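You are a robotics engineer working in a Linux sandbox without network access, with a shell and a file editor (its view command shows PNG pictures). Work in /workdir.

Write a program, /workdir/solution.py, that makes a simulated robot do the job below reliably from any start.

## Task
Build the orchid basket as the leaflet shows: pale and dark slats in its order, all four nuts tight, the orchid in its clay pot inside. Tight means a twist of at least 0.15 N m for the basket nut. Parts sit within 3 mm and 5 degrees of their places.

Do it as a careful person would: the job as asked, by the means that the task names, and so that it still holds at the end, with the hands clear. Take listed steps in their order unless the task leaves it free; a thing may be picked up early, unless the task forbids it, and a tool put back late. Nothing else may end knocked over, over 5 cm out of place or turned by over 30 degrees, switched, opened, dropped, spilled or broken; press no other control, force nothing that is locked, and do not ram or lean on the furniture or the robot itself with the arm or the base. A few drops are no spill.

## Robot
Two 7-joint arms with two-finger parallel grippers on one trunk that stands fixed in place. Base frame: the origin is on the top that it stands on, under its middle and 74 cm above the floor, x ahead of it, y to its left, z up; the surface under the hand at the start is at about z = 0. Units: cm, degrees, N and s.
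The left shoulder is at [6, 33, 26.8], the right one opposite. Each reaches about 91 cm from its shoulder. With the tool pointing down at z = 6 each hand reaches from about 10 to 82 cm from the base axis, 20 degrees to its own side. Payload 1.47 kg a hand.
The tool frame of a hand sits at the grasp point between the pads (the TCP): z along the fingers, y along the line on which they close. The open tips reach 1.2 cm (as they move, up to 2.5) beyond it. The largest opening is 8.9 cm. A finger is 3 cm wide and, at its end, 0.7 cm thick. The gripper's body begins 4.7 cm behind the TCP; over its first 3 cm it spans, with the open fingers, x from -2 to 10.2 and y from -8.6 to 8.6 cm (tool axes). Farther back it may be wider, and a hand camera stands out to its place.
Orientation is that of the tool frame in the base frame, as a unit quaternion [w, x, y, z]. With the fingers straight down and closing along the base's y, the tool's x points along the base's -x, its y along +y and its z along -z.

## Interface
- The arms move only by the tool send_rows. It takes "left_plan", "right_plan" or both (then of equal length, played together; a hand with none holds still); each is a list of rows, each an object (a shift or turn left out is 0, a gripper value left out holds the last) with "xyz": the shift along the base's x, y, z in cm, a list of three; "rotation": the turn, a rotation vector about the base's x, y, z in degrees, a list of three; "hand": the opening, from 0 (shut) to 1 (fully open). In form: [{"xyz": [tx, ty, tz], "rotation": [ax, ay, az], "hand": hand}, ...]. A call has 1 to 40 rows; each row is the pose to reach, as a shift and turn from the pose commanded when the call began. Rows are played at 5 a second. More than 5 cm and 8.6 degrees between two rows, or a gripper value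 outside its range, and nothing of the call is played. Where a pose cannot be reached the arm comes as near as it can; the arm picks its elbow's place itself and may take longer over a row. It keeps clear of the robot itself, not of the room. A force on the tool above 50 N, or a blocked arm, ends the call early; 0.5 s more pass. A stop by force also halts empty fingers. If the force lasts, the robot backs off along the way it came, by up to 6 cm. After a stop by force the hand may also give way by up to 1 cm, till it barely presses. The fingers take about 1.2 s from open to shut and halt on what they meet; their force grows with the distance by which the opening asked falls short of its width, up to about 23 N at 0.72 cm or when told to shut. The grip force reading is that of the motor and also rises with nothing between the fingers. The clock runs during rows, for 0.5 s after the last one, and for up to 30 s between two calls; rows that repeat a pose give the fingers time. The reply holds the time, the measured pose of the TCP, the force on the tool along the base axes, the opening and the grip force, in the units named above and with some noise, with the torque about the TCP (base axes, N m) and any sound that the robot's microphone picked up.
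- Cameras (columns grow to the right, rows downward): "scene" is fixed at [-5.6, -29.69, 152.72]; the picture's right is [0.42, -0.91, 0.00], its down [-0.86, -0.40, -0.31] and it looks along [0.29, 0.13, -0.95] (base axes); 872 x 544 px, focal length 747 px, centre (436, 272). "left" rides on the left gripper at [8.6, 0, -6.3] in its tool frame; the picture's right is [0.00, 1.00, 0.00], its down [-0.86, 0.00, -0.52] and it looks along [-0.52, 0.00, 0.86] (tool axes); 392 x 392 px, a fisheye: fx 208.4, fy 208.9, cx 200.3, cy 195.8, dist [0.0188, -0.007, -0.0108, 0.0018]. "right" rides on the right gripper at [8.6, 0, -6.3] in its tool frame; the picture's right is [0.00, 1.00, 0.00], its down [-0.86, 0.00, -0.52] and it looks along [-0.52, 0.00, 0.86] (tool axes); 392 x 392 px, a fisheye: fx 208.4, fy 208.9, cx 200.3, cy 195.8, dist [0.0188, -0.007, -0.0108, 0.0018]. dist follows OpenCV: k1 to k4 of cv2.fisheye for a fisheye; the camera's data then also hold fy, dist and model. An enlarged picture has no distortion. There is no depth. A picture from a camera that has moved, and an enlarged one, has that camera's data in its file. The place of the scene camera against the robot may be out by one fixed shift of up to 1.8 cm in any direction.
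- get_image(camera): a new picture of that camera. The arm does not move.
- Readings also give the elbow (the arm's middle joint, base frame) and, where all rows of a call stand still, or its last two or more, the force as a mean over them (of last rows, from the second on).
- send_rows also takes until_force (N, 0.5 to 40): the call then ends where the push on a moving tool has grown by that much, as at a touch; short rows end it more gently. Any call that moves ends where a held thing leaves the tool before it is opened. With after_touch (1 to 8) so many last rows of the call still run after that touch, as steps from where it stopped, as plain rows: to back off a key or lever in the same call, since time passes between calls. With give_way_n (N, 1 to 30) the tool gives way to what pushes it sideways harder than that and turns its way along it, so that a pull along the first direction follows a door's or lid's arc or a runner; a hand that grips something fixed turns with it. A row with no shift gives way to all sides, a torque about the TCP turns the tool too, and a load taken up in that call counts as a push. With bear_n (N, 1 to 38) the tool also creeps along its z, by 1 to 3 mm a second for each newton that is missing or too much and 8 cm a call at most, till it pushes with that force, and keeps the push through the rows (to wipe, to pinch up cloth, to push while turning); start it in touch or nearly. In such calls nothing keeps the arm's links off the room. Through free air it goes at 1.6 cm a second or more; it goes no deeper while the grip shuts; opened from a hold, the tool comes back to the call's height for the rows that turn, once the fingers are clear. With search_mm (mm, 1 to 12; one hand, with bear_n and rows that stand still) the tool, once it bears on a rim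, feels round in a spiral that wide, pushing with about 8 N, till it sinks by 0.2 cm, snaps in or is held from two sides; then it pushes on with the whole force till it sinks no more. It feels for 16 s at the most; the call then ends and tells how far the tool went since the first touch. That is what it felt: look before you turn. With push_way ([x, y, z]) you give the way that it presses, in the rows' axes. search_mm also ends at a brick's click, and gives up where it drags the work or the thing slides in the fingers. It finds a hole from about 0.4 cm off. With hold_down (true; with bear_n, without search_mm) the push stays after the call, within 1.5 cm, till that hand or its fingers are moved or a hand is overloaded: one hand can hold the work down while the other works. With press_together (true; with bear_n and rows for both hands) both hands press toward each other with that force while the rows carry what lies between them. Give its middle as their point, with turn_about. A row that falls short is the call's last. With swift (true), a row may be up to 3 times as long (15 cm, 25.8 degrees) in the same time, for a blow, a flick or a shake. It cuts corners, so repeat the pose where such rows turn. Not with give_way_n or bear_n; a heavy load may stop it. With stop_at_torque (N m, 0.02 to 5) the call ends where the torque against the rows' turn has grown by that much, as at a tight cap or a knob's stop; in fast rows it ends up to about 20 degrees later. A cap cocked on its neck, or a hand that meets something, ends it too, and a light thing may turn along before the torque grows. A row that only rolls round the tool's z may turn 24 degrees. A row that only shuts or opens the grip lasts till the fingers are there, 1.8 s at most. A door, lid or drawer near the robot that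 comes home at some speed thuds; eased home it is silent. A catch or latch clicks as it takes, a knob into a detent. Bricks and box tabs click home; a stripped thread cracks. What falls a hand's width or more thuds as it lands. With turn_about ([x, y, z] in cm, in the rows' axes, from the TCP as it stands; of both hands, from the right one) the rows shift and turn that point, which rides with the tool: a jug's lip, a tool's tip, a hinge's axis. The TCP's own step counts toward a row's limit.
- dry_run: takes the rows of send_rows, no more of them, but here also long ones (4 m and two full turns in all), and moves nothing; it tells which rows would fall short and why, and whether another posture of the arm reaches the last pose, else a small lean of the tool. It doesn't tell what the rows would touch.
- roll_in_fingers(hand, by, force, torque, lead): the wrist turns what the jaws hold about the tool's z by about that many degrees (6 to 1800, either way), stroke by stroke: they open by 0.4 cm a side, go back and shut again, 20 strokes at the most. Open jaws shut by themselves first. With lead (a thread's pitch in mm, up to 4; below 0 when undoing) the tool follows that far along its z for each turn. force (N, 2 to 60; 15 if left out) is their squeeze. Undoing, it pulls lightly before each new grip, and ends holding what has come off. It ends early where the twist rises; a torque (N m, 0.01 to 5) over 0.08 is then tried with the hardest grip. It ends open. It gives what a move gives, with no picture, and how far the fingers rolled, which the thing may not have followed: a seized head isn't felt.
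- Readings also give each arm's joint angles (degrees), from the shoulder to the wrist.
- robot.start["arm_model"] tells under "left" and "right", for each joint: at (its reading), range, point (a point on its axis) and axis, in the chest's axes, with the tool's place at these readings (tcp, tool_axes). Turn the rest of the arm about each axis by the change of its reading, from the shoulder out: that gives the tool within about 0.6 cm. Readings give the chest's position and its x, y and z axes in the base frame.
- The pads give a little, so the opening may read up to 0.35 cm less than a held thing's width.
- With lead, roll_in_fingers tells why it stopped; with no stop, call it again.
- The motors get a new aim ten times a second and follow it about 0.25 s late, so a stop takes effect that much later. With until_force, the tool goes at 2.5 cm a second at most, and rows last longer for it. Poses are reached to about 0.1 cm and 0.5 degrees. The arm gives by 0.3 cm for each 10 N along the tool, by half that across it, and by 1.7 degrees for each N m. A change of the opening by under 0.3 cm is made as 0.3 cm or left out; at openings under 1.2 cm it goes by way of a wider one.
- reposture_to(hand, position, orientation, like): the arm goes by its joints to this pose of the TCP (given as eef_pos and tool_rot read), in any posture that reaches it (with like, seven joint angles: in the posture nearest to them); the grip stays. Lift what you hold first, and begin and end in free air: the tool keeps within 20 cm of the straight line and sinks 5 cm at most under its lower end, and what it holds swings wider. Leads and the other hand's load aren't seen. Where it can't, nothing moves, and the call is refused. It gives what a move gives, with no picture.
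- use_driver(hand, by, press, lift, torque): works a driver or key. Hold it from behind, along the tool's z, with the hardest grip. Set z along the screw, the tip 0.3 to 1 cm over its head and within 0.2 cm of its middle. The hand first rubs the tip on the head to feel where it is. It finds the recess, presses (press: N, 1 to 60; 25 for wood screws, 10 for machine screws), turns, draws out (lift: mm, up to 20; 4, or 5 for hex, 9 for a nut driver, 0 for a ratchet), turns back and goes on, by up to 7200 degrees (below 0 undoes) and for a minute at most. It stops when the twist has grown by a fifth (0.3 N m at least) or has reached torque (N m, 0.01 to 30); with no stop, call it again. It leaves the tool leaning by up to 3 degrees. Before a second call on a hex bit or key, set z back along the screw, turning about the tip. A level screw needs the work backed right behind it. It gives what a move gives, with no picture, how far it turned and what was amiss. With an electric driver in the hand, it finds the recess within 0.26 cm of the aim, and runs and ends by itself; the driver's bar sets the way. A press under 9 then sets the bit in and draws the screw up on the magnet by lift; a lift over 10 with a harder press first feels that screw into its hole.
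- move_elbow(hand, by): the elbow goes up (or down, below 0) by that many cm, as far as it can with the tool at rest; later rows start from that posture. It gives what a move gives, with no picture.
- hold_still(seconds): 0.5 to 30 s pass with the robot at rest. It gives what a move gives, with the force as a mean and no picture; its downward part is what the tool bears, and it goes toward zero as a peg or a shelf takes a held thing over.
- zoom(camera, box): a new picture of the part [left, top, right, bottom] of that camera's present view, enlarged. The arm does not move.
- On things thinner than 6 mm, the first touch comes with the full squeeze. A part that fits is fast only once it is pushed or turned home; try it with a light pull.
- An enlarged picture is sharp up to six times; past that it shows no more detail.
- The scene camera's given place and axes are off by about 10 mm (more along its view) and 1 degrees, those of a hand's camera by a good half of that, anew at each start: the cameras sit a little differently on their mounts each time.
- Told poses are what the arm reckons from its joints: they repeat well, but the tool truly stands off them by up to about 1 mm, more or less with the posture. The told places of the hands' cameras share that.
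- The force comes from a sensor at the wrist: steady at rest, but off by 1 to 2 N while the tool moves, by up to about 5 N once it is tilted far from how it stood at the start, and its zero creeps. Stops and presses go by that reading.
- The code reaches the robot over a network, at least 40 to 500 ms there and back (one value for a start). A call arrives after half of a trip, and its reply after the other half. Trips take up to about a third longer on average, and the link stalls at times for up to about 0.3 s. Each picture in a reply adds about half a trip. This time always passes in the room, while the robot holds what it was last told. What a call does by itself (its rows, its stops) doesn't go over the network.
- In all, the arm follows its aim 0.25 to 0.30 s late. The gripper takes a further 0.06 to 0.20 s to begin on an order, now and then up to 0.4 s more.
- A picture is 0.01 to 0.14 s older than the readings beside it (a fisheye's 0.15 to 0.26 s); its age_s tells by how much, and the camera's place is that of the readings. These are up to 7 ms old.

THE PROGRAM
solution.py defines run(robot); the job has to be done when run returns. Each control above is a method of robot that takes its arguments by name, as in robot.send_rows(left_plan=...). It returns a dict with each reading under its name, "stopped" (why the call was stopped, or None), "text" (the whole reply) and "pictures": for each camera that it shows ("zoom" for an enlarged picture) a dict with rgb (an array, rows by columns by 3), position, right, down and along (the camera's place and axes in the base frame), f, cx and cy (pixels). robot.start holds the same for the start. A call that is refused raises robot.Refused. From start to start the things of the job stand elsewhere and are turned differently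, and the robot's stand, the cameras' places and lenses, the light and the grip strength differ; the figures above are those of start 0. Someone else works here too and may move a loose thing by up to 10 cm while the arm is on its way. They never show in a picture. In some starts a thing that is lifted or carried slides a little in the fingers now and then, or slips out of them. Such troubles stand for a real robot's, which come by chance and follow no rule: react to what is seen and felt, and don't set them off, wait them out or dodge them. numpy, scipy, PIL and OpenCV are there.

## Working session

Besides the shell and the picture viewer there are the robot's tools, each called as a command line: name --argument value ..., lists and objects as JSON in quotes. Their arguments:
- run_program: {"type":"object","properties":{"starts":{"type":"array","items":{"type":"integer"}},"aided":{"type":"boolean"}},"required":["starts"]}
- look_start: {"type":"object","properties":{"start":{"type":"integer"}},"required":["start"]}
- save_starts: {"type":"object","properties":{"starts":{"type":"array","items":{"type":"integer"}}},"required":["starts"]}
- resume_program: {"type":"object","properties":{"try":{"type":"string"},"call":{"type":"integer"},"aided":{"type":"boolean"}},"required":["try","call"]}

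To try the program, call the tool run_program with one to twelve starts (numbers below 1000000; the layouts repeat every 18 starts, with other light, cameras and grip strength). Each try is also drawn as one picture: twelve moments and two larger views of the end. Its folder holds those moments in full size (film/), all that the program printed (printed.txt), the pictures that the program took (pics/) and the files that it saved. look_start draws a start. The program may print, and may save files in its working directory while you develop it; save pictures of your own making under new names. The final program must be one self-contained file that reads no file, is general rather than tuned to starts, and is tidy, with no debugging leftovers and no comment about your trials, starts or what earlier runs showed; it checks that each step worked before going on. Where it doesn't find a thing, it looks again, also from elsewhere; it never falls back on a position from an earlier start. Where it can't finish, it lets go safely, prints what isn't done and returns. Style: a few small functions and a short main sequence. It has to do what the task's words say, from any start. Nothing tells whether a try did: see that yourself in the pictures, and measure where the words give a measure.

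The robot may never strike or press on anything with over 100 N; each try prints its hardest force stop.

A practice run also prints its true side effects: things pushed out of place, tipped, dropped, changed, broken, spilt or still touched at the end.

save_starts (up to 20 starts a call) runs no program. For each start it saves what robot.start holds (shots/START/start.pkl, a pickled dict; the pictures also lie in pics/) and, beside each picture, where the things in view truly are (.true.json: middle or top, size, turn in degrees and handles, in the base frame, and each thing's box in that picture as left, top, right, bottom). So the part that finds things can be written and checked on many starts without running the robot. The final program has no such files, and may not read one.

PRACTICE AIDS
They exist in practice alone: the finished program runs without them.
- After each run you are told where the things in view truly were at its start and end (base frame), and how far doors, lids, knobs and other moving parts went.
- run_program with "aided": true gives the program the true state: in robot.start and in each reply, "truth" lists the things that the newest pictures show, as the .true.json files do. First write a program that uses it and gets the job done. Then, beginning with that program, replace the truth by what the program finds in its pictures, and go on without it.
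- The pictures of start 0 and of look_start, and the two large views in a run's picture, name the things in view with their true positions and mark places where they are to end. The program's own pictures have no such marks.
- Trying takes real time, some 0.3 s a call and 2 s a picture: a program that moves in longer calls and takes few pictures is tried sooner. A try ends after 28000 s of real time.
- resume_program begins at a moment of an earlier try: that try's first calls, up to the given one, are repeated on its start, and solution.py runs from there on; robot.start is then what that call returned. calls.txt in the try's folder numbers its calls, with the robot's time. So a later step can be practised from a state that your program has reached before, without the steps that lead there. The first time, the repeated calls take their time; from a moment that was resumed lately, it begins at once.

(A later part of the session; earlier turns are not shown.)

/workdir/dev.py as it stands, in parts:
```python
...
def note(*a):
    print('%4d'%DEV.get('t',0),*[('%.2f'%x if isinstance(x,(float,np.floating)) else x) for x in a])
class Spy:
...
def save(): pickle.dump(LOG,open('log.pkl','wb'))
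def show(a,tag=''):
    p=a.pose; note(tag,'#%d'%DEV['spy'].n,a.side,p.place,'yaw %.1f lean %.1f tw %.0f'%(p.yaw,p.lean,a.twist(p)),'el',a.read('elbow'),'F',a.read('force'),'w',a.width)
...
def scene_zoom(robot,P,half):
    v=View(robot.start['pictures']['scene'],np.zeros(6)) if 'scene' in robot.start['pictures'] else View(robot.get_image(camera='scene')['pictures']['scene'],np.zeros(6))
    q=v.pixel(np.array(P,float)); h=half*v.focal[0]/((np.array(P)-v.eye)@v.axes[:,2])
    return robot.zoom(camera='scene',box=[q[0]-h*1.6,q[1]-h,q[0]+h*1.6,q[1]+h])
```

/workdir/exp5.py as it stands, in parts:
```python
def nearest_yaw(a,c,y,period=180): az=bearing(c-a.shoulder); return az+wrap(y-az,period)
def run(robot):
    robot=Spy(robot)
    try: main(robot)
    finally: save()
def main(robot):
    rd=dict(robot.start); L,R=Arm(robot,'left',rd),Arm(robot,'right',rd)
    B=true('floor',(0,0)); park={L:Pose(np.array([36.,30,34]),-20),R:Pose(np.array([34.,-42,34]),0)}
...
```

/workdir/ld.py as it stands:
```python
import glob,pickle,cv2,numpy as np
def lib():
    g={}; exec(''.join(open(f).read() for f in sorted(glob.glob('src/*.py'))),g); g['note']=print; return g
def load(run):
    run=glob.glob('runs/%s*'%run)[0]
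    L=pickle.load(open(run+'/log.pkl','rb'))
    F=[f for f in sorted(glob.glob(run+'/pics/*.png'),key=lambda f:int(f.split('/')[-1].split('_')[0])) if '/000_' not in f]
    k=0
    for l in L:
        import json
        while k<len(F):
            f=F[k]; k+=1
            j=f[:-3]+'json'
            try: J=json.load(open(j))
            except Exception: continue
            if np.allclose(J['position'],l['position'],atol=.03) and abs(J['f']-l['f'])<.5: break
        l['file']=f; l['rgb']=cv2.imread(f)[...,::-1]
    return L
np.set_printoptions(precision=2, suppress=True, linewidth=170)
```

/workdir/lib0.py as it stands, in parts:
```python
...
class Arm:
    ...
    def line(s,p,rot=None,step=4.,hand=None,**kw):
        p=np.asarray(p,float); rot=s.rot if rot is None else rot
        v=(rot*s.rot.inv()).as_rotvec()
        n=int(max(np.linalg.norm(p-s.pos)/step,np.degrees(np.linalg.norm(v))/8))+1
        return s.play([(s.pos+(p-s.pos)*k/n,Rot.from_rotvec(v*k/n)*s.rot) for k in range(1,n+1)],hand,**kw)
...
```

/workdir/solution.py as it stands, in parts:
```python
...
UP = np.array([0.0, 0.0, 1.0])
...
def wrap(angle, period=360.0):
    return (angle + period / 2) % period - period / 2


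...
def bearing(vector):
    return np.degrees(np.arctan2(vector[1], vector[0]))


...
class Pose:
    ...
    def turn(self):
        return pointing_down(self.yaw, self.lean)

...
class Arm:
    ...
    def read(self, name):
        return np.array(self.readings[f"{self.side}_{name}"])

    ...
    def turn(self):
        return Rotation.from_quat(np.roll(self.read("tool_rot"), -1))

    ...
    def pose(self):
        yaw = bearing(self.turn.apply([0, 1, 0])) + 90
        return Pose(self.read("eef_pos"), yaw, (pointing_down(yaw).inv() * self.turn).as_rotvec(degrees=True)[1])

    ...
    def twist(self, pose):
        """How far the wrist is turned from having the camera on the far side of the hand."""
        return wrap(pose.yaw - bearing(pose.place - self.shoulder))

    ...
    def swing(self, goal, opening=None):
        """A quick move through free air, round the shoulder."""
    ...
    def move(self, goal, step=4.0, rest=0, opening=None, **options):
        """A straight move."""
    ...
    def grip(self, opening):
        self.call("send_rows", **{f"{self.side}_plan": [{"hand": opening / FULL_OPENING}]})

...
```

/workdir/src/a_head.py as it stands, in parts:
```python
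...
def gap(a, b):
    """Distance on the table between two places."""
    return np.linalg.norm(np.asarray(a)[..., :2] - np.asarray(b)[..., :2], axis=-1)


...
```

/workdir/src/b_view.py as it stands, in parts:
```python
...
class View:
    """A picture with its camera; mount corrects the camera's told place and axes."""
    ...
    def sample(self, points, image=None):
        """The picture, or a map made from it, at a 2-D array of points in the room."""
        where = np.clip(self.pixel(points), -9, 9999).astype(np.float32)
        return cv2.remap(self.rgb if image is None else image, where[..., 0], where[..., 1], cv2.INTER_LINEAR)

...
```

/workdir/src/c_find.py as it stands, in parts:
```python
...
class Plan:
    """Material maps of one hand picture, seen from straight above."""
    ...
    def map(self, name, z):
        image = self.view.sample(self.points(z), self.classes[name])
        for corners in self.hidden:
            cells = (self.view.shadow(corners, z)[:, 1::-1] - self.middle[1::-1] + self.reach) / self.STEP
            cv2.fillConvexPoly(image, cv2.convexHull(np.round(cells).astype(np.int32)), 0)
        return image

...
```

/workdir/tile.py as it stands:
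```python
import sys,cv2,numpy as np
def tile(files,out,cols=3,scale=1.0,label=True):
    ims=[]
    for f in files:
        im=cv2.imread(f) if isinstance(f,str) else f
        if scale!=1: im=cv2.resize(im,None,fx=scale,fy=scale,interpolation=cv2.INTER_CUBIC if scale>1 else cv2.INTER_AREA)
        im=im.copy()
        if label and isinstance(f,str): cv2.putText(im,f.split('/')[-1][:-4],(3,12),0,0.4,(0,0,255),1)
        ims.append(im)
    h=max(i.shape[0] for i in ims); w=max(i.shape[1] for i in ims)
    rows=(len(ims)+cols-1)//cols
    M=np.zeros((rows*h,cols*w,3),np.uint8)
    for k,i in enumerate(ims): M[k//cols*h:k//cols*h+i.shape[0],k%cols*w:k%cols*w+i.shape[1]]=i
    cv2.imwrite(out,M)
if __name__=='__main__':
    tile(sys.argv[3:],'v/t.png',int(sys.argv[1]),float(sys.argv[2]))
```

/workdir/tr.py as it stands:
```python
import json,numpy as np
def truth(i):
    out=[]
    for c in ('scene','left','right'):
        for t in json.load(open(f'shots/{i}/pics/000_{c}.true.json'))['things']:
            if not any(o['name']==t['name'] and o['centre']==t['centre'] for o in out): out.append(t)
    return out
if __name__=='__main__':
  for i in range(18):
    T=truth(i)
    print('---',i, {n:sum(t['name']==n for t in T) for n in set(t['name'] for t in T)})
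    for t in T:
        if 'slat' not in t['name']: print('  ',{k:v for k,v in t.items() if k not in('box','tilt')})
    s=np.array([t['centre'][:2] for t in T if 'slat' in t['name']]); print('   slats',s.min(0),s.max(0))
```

View /workdir/v/t.png

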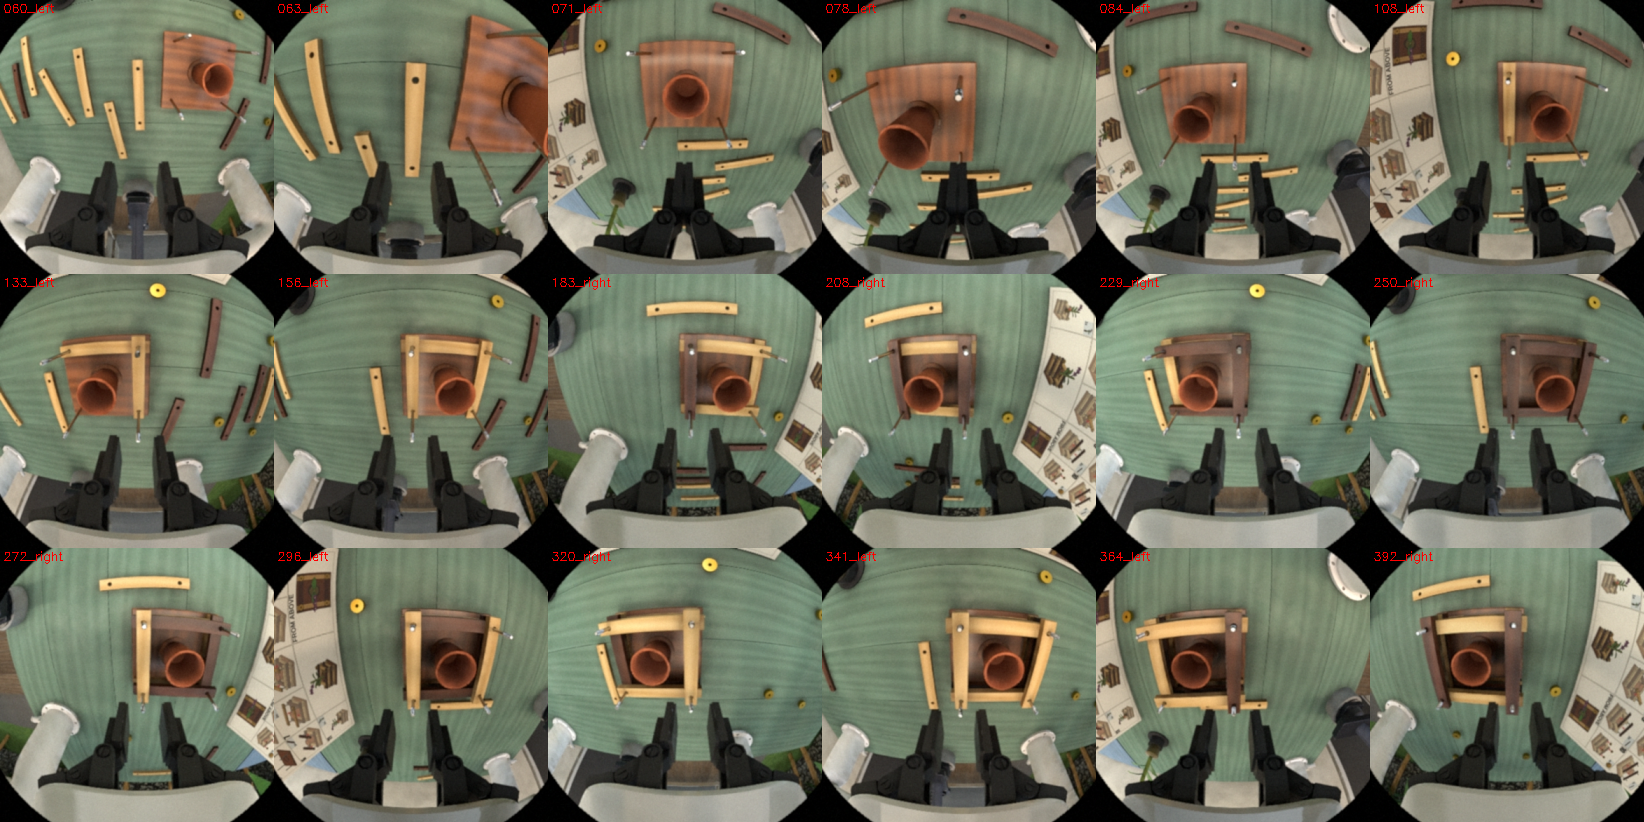

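```bash
cd /workdir
cat > exp6.py <<'E'
def main(robot):
    rd=dict(robot.start); L,R=Arm(robot,'left',rd),Arm(robot,'right',rd)
    S=robot.start['pictures']['scene']; note(S['position'])
    R.swing(Pose(np.array([34.,-42,34]),0))
    p=np.array([36.,12,27]); d=S['position']-p; az=bearing(d); el=np.degrees(np.arctan2(d[2],np.hypot(*d[:2]))); note(az,el)
    out=[]
    def shot(tag):
        z=scene_zoom(robot,L.pose.place-L.turn.apply([0,0,8.]),15)['pictures']['zoom']; out.append((tag,z,L.read('eef_pos'),L.read('tool_rot'),L.width)); show(L,tag)
    L.swing(Pose(p,az+180)); L.move(Pose(p,az+180,-min(el,40)),rest=2)
    for w in(8.9,7.5,5.7,3.3,2.0):
        L.grip(w); L.move(L.pose,rest=2); shot('front')
    L.move(Pose(p,az+180)); L.swing(Pose(p,az+90 if abs(L.twist(Pose(p,az+90)))<140 else az-90)); 
    ax=np.cross(d,UP); ax/=np.linalg.norm(ax)
    robot.send_rows(left_plan=[{'rotation':(ax*min(el,40)*k/6).tolist()} for k in(1,2,3,4,5,6,6,6)]); rd.update(robot.last); shot('side')
    pickle.dump(out,open('grip.pkl','wb'))
E
cat src/[a-e]_*.py dev.py exp6.py > solution.py
```

```text
(no output)
```

run_program --starts '[5]' --aided true

```text
start 5: the program crashed; ended at 0 s after 0 calls; force stops 0; side effects: none; picture: runs/011_start5/film.png
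truly, at the start (base frame, cm): basket floor middle [36.0, -13.0, 5.7], turned -90.0 degrees; clay pot middle [48.9, 4.6, 3.8], turned -85.0 degrees; orchid middle [55.4, 17.7, 10.5], turned -75.0 degrees; pale basket slat middle [30.2, -0.3, 0.6], turned 2.0 degrees; pale basket slat middle [21.5, 5.1, 0.6], turned 9.0 degrees; pale basket slat middle [33.6, 11.6, 0.6], turned 4.0 degrees; pale basket slat middle [31.0, 19.1, 0.6], turned 23.0 degrees; dark basket slat middle [23.9, -25.8, 0.6], turned -13.0 degrees; dark basket slat middle [44.2, -32.4, 0.6], turned -4.0 degrees; dark basket slat middle [55.7, -53.9, 0.6], turned 84.0 degrees; dark basket slat middle [27.4, -42.3, 0.6], turned -1.0 degrees; pale basket slat middle [32.7, 39.6, 0.6], turned 21.0 degrees; pale basket slat middle [40.2, 26.4, 0.6], turned 5.0 degrees; pale basket slat middle [33.2, -51.7, 0.6], turned 2.0 degrees; pale basket slat middle [34.6, -62.5, 0.6], turned 2.0 degrees; dark basket slat middle [33.2, -47.6, 0.6], turned 1.0 degrees
truly, at the end (base frame, cm): basket floor middle [36.0, -13.0, 5.7], turned -90.0 degrees; clay pot middle [48.9, 4.6, 3.8], turned -85.0 degrees; orchid middle [55.4, 17.7, 10.5], turned -75.0 degrees; pale basket slat middle [30.2, -0.3, 0.6], turned 2.0 degrees; pale basket slat middle [21.5, 5.1, 0.6], turned 9.0 degrees; pale basket slat middle [33.6, 11.6, 0.6], turned 4.0 degrees; pale basket slat middle [31.0, 19.1, 0.6], turned 23.0 degrees; dark basket slat middle [23.9, -25.8, 0.6], turned -13.0 degrees; dark basket slat middle [44.2, -32.4, 0.6], turned -4.0 degrees; dark basket slat middle [55.7, -53.9, 0.6], turned 84.0 degrees; dark basket slat middle [27.4, -42.3, 0.6], turned -1.0 degrees; pale basket slat middle [32.7, 39.6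, 0.6], turned 21.0 degrees; pale basket slat middle [40.2, 26.4, 0.6], turned 5.0 degrees; pale basket slat middle [33.2, -51.7, 0.6], turned 2.0 degrees; pale basket slat middle [34.6, -62.5, 0.6], turned 2.0 degrees; dark basket slat middle [33.2, -47.6, 0.6], turned 1.0 degrees
Traceback (most recent call last):
KeyError: 'run'
```

```bash
cd /workdir && python3 - <<'E'
s=open('exp5.py').read()
a=s.index('def main'); open('exp5.py','w').write(s[a:])
open('dev.py','a').write('''def nearest_yaw(a,c,y,period=180): az=bearing(c-a.shoulder); return az+wrap(y-az,period)
_run=globals().get('run')
def run(robot):
    robot=Spy(robot)
    try: (globals().get('main') or _run)(robot)
    finally: save()
''' if 'nearest_yaw' not in open('dev.py').read() else '''_run=globals().get('run')
def run(robot):
    robot=Spy(robot)
    try: (globals().get('main') or _run)(robot)
    finally: save()
''')
E
tail -8 dev.py; head -3 exp5.py; cat src/[a-e]_*.py dev.py exp6.py > solution.py
```

```text
    q=v.pixel(np.array(P,float)); h=half*v.focal[0]/((np.array(P)-v.eye)@v.axes[:,2])
    return robot.zoom(camera='scene',box=[q[0]-h*1.6,q[1]-h,q[0]+h*1.6,q[1]+h])
def nearest_yaw(a,c,y,period=180): az=bearing(c-a.shoulder); return az+wrap(y-az,period)
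_run=globals().get('run')
def run(robot):
    robot=Spy(robot)
    try: (globals().get('main') or _run)(robot)
    finally: save()
def main(robot):
    rd=dict(robot.start); L,R=Arm(robot,'left',rd),Arm(robot,'right',rd)
    B=true('floor',(0,0)); park={L:Pose(np.array([36.,30,34]),-20),R:Pose(np.array([34.,-42,34]),0)}
```

run_program --starts '[5]' --aided true

```text
start 5: the program crashed; ended at 14 s after 8 calls; force stops 0; side effects: none; picture: runs/012_start5/film.png
truly, at the start (base frame, cm): basket floor middle [36.0, -13.0, 5.7], turned -90.0 degrees; clay pot middle [48.9, 4.6, 3.8], turned -85.0 degrees; orchid middle [55.4, 17.7, 10.5], turned -75.0 degrees; pale basket slat middle [30.2, -0.3, 0.6], turned 2.0 degrees; pale basket slat middle [21.5, 5.1, 0.6], turned 9.0 degrees; pale basket slat middle [33.6, 11.6, 0.6], turned 4.0 degrees; pale basket slat middle [31.0, 19.1, 0.6], turned 23.0 degrees; dark basket slat middle [23.9, -25.8, 0.6], turned -13.0 degrees; dark basket slat middle [44.2, -32.4, 0.6], turned -4.0 degrees; dark basket slat middle [55.7, -53.9, 0.6], turned 84.0 degrees; dark basket slat middle [27.4, -42.3, 0.6], turned -1.0 degrees; pale basket slat middle [32.7, 39.6, 0.6], turned 21.0 degrees; pale basket slat middle [40.2, 26.4, 0.6], turned 5.0 degrees; pale basket slat middle [33.2, -51.7, 0.6], turned 2.0 degrees; pale basket slat middle [34.6, -62.5, 0.6], turned 2.0 degrees; dark basket slat middle [33.2, -47.6, 0.6], turned 1.0 degrees
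truly, at the end (base frame, cm): basket floor middle [36.0, -13.0, 5.7], turned -90.0 degrees; clay pot middle [48.9, 4.6, 3.8], turned -85.0 degrees; orchid middle [55.4, 17.7, 10.5], turned -75.0 degrees; pale basket slat middle [30.2, -0.3, 0.6], turned 2.0 degrees; pale basket slat middle [21.5, 5.1, 0.6], turned 9.0 degrees; pale basket slat middle [33.6, 11.6, 0.6], turned 4.0 degrees; pale basket slat middle [31.0, 19.1, 0.6], turned 23.0 degrees; dark basket slat middle [23.9, -25.8, 0.6], turned -13.0 degrees; dark basket slat middle [44.2, -32.4, 0.6], turned -4.0 degrees; dark basket slat middle [55.7, -53.9, 0.6], turned 84.0 degrees; dark basket slat middle [27.4, -42.3, 0.6], turned -1.0 degrees; pale basket slat middle [32.7, 39.6, 0.6], turned 21.0 degrees; pale basket slat middle [40.2, 26.4, 0.6], turned 5.0 degrees; pale basket slat middle [33.2, -51.7, 0.6], turned 2.0 degrees; pale basket slat middle [34.6, -62.5, 0.6], turned 2.0 degrees; dark basket slat middle [33.2, -47.6, 0.6], turned 1.0 degrees
   0 [   6.37 -106.94   47.52]
   4 -103.99 9.50
Traceback (most recent call last):
  File "solution.py", line 526, in run
    try: (globals().get('main') or _run)(robot)
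         ~~~~~~~~~~~~~~~~~~~~~~~~~~~~~~~^^^^^^^
  File "solution.py", line 538, in main
    L.grip(w); L.move(L.pose,rest=2); shot('front')
                                      ~~~~^^^^^^^^^
  File "solution.py", line 535, in shot
    z=scene_zoom(robot,L.pose.place-L.turn.apply([0,0,8.]),15)['pictures']['zoom']; out.append((tag,z,L.read('eef_pos'),L.read('tool_rot'),L.width)); show(L,tag)
      ~~~~~~~~~~^^^^^^^^^^^^^^^^^^^^^^^^^^^^^^^^^^^^^^^^^^^^^^
  File "solution.py", line 521, in scene_zoom
    return robot.zoom(camera='scene',box=[q[0]-h*1.6,q[1]-h,q[0]+h*1.6,q[1]+h])
           ~~~~~~~~~~^^^^^^^^^^^^^^^^^^^^^^^^^^^^^^^^^^^^^^^^^^^^^^^^^^^^^^^^^^
  File "solution.py", line 502, in f
    r=getattr(s.robot,name)(**kw); s.n+=1; s.last.update(r); DEV['t']=s.last['t']
Refused: -8.90116496872217 is not a number from 0 to 544
```

```bash
cd /workdir && python3 - <<'E'
s=open('dev.py').read()
s=s.replace("box=[q[0]-h*1.6,q[1]-h,q[0]+h*1.6,q[1]+h])","box=np.clip([q[0]-h*1.6,q[1]-h,q[0]+h*1.6,q[1]+h],0,[872,544,872,544]).tolist())")
open('dev.py','w').write(s)
s=open('exp6.py').read()
s=s.replace("L,R=Arm(robot,'left',rd),Arm(robot,'right',rd)","L=Arm(robot,'right',rd)").replace("    R.swing(Pose(np.array([34.,-42,34]),0))\n","").replace("[36.,12,27]","[38.,-40,13]").replace("d=S['position']-p;","d=S['position']-p-8*UP;")
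s=s.replace("    L.swing(Pose(p,az+180));","    L.swing(Pose(p+14*UP,az+180)); L.swing(Pose(p,az+180));").replace("min(el,40)","min(el,25)").replace("-min(el","min(el").replace("(ax*min","(-ax*min")
open('exp6.py','w').write(s)
E
cat src/[a-e]_*.py dev.py exp6.py > solution.py
```

```text
(no output)
```

run_program --starts '[5]' --aided true

```text
start 5: the program ran to its end; ended at 26 s after 22 calls; force stops 0; side effects: none; picture: runs/013_start5/film.png
truly, at the start (base frame, cm): basket floor middle [36.0, -13.0, 5.7], turned -90.0 degrees; clay pot middle [48.9, 4.6, 3.8], turned -85.0 degrees; orchid middle [55.4, 17.7, 10.5], turned -75.0 degrees; pale basket slat middle [30.2, -0.3, 0.6], turned 2.0 degrees; pale basket slat middle [21.5, 5.1, 0.6], turned 9.0 degrees; pale basket slat middle [33.6, 11.6, 0.6], turned 4.0 degrees; pale basket slat middle [31.0, 19.1, 0.6], turned 23.0 degrees; dark basket slat middle [23.9, -25.8, 0.6], turned -13.0 degrees; dark basket slat middle [44.2, -32.4, 0.6], turned -4.0 degrees; dark basket slat middle [55.7, -53.9, 0.6], turned 84.0 degrees; dark basket slat middle [27.4, -42.3, 0.6], turned -1.0 degrees; pale basket slat middle [32.7, 39.6, 0.6], turned 21.0 degrees; pale basket slat middle [40.2, 26.4, 0.6], turned 5.0 degrees; pale basket slat middle [33.2, -51.7, 0.6], turned 2.0 degrees; pale basket slat middle [34.6, -62.5, 0.6], turned 2.0 degrees; dark basket slat middle [33.2, -47.6, 0.6], turned 1.0 degrees
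truly, at the end (base frame, cm): basket floor middle [36.0, -13.0, 5.7], turned -90.0 degrees; clay pot middle [48.9, 4.6, 3.8], turned -85.0 degrees; orchid middle [55.4, 17.7, 10.5], turned -75.0 degrees; pale basket slat middle [30.2, -0.3, 0.6], turned 2.0 degrees; pale basket slat middle [21.5, 5.1, 0.6], turned 9.0 degrees; pale basket slat middle [33.6, 11.6, 0.6], turned 4.0 degrees; pale basket slat middle [31.0, 19.1, 0.6], turned 23.0 degrees; dark basket slat middle [23.9, -25.8, 0.6], turned -13.0 degrees; dark basket slat middle [44.2, -32.4, 0.6], turned -4.0 degrees; dark basket slat middle [55.7, -53.9, 0.6], turned 84.0 degrees; dark basket slat middle [27.4, -42.3, 0.6], turned -1.0 degrees; pale basket slat middle [32.7, 39.6, 0.6], turned 21.0 degrees; pale basket slat middle [40.2, 26.4, 0.6], turned 5.0 degrees; pale basket slat middle [33.2, -51.7, 0.6], turned 2.0 degrees; pale basket slat middle [34.6, -62.5, 0.6], turned 2.0 degrees; dark basket slat middle [33.2, -47.6, 0.6], turned 1.0 degrees
   0 [   6.37 -106.94   47.52]
   0 -115.29 19.71
   8 front #6 right [ 38.08 -40.    12.91] yaw 64.9 lean 19.4 tw 77 el [ -4.49 -47.2   50.8 ] F [ 0.1  0.7 -0.1] w 8.88
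  11 front #9 right [ 38.08 -40.    12.91] yaw 64.9 lean 19.4 tw 77 el [ -4.49 -47.2   50.8 ] F [ 0.1  0.7 -0.1] w 7.48
  14 front #12 right [ 38.1  -39.99  13.02] yaw 64.9 lean 19.5 tw 77 el [ -4.39 -47.29  50.81] F [ 0.1  0.7 -0.3] w 5.68
  16 front #15 right [ 38.09 -39.98  13.01] yaw 64.9 lean 19.4 tw 77 el [ -4.49 -47.2   50.71] F [ 0.3  0.9 -0.2] w 3.28
  19 front #18 right [ 38.09 -39.98  13.01] yaw 64.9 lean 19.4 tw 77 el [ -4.49 -47.2   50.71] F [ 0.3  0.8 -0.3] w 2.00
  26 side #22 right [ 37.98 -40.    13.02] yaw -25.4 lean 0.1 tw -13 el [  0.11 -38.2   55.5 ] F [ 0.  -0.1  0. ] w 2.00
```

```bash
cd /workdir && cat > t3.py <<'E'
from ld import *
globals().update(lib())
from tile import tile
out=pickle.load(open(sorted(glob.glob('runs/*/grip.pkl'))[-1],'rb')); ims=[]
for tag,z,p,q,w in out:
    v=View(z,np.zeros(6)); R=Rotation.from_quat(np.roll(q,-1)); s=.05
    a=np.arange(-12,14,s); b=np.arange(-19,4,s); A,B=np.meshgrid(a,b)
    P=p+R.apply(np.stack([0*A,A,B] if tag=='front' else [A,0*A,B],-1).reshape(-1,3)).reshape(*A.shape,3)
    im=(255*(v.sample(P)/255)**.6)[...,::-1].astype(np.uint8).copy()
    for k in range(-12,14,2): cv2.line(im,(int((k+12)/s),0),(int((k+12)/s),999),(0,0,255) if k==0 else (255,200,0),1); cv2.putText(im,str(k),(int((k+12)/s)+2,10),0,.35,(0,0,255))
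    for k in range(-18,4,2): cv2.line(im,(0,int((k+19)/s)),(999,int((k+19)/s)),(0,0,255) if k==0 else (255,200,0),1); cv2.putText(im,str(k),(2,int((k+19)/s)-2),0,.35,(0,0,255))
    cv2.putText(im,'w=%.1f'%w,(40,440),0,.6,(0,0,255)); ims.append(im); print(R.inv().apply(v.eye-p))
tile(ims,'v/t.png',3,1)
E
python3 t3.py
```

```text
[-58.32  -0.24 -57.3 ]
[-58.32  -0.24 -57.3 ]
[-58.37  -0.48 -57.2 ]
[-58.37  -0.25 -57.21]
[-58.37  -0.25 -57.21]
[  0.2   73.88 -34.82]
```

View /workdir/v/t.png

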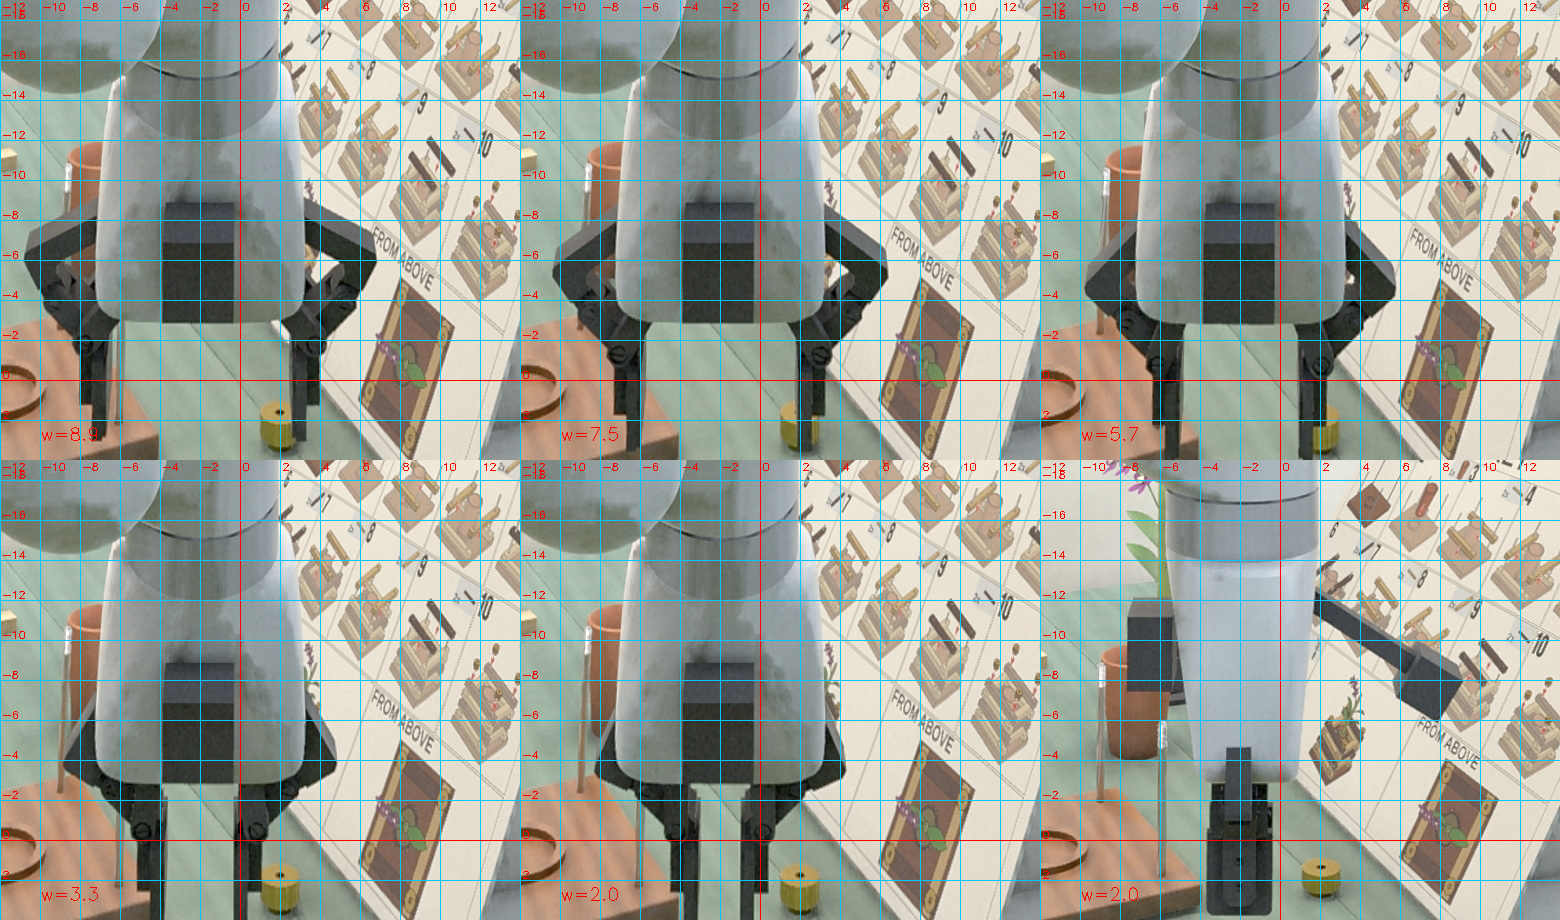

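```bash
cd /workdir
cat ev.py; cat > t4.py <<'E'
from ld import *
globals().update(lib())
from tile import tile
from tr import truth
for i in range(18):
    T=truth(i); out=[]
    for t in T:
        c=np.array(t['centre'])
        for s in(33,-33):
            r=gap(c,(6,s))
            if r<21: out.append('%s r%.0f rad%.0f'%(t['name'][:4],r,wrap(t['yaw']-bearing(c-[6,s,0]),180)))
    g=lambda n:[(t['centre'][:2],t['yaw']) for t in T if n in t['name']]
    S=np.array([t['centre'] for t in T if 'slat' in t['name']])
    print(i,g('floor'),g('pot'),g('orchid'),'y',S[:,1].min(),S[:,1].max(),'x',S[:,0].max(),out)
E
python3 t4.py
```

```text
import pickle,sys,glob,time
exec(''.join(open(f).read() for f in sorted(glob.glob('src/[abc]_*.py'))))
from tr import truth
from tile import tile
ims=[]
for s in (0,7,4):
  log=pickle.load(open(f'runs/008_start{s}/log.pkl','rb')); T=truth(s)
  for p in log:
    t0=time.time(); v=View(p,np.zeros(6)); P=Plan(v)
    F=P.floors(); P.hidden=[f.box(8.5,2) for f in F]
    F+=P.pots()+P.orchids()+P.slats('pale')+P.slats('dark')+P.nuts()
    im=v.sample(P.points(1)).astype(np.uint8)[...,::-1].copy(); o=[]
    for f in F:
        c=((f.place-P.middle+P.reach)/P.STEP)[1::-1]; d=heading(f.yaw)[1::-1]*{'pale':31,'dark':31,'floor':32,'orchid':20}.get(f.kind,1)
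        cv2.line(im,(c-d*(f.kind!='orchid')).astype(int),(c+d).astype(int),{'pale':(255,0,0),'dark':(0,255,255)}.get(f.kind,(255,0,255)),1); cv2.putText(im,'%d'%(f.score*100),c.astype(int),0,.35,(255,255,255),1)
    ims.append(im)
print(time.time()-t0)
tile(ims,'v/t.png',6,1)
0 [([36.0, -13.0], -90.0)] [([44.6, 3.3], -12.0)] [([53.6, 20.1], -62.0)] y -65.4 37.9 x 58.0 ['pale r17 rad79', 'dark r17 rad47']
1 [([26.9, -17.0], 14.0)] [([51.9, 3.7], 79.0)] [([49.2, 17.7], -92.0)] y -68.5 35.9 x 53.1 []
2 [([31.3, -9.7], 83.0)] [([49.0, -7.9], -107.0)] [([50.9, 18.0], -74.0)] y -63.1 39.5 x 57.6 ['pale r16 rad47']
3 [([39.3, -20.0], 85.0)] [([47.6, -3.9], -96.0)] [([48.9, 12.8], -73.0)] y -60.7 24.6 x 63.9 ['dark r18 rad23']
4 [([19.0, -15.7], 119.0)] [([43.8, 3.1], 56.0)] [([44.9, 16.7], -109.0)] y -60.8 35.6 x 49.0 ['dark r18 rad27', 'pale r16 rad39', 'pale r18 rad-38']
5 [([36.0, -13.0], -90.0)] [([48.9, 4.6], -85.0)] [([55.4, 17.7], -75.0)] y -62.5 39.6 x 55.7 ['dark r19 rad-35']
6 [([36.0, -13.0], -90.0)] [([48.1, 4.3], -51.0)] [([49.0, 19.2], -89.0)] y -61.2 31.0 x 46.0 ['dark r21 rad21']
7 [([31.5, 23.4], 106.0)] [([30.1, 44.0], 173.0)] [([45.0, 53.5], -90.0)] y -30.9 74.1 x 57.4 ['pale r15 rad-13']
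8 [([18.5, -11.9], -92.0)] [([43.8, 6.7], -90.0)] [([45.1, 19.9], -81.0)] y -65.5 36.4 x 46.8 ['pale r14 rad-24']
9 [([36.2, -11.7], -88.0)] [([51.7, -10.8], -36.0)] [([50.2, 8.0], -107.0)] y -65.2 27.4 x 52.4 ['dark r21 rad27']
10 [([34.6, -18.6], 171.0)] [([43.4, -3.2], -171.0)] [([53.5, 20.0], -97.0)] y -63.6 29.8 x 56.6 []
11 [([35.1, -19.2], 75.0)] [([50.8, -12.2], -29.0)] [([50.1, 14.8], -95.0)] y -67.4 22.7 x 53.3 []
12 [([28.2, -10.7], -90.0)] [([50.1, 14.2], 69.0)] [([48.8, 28.0], -75.0)] y -43.2 49.3 x 55.3 ['dark r20 rad-6', 'pale r18 rad1', 'dark r15 rad4']
13 [([25.9, -10.7], 176.0)] [([44.4, -3.6], -13.0)] [([55.2, 22.5], -66.0)] y -60.0 38.4 x 47.4 ['pale r20 rad-1', 'pale r18 rad-40']
14 [([36.0, -13.0], -90.0)] [([64.4, 21.1], -161.0)] [([48.3, 22.2], -89.0)] y -59.2 29.3 x 53.1 ['pale r19 rad19']
15 [([34.2, -10.0], -89.0)] [([51.8, -14.8], -106.0)] [([52.0, 22.8], -80.0)] y -60.1 38.4 x 59.5 ['pale r19 rad11']
16 [([34.0, -11.4], 1.0)] [([59.7, 15.5], 107.0)] [([49.6, 16.8], -81.0)] y -65.2 34.2 x 54.5 ['dark r16 rad-31']
17 [([31.9, 22.9], 165.0)] [([47.5, 27.6], -88.0)] [([46.6, 53.5], -98.0)] y -29.5 74.6 x 39.8 ['pale r16 rad35']
```

```bash
cd /workdir && cat > t5.py <<'E'
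from ld import *
globals().update(lib())
from tile import tile
ims=[]
for s in (0,7,4):
  log=pickle.load(open(f'runs/008_start{s}/log.pkl','rb'))
  for p in log:
    v=View(p,np.zeros(6)); P=Plan(v)
    im=np.dstack([P.map('paper',0),P.map('table',0)*.5,P.map('black',0)])*255+P.map('flower',0)[...,None]*np.array([255,0,255])
    ims.append(np.clip(im,0,255).astype(np.uint8))
tile(ims,'v/t.png',6,1)
E
python3 t5.py
```

```text
(no output)
```

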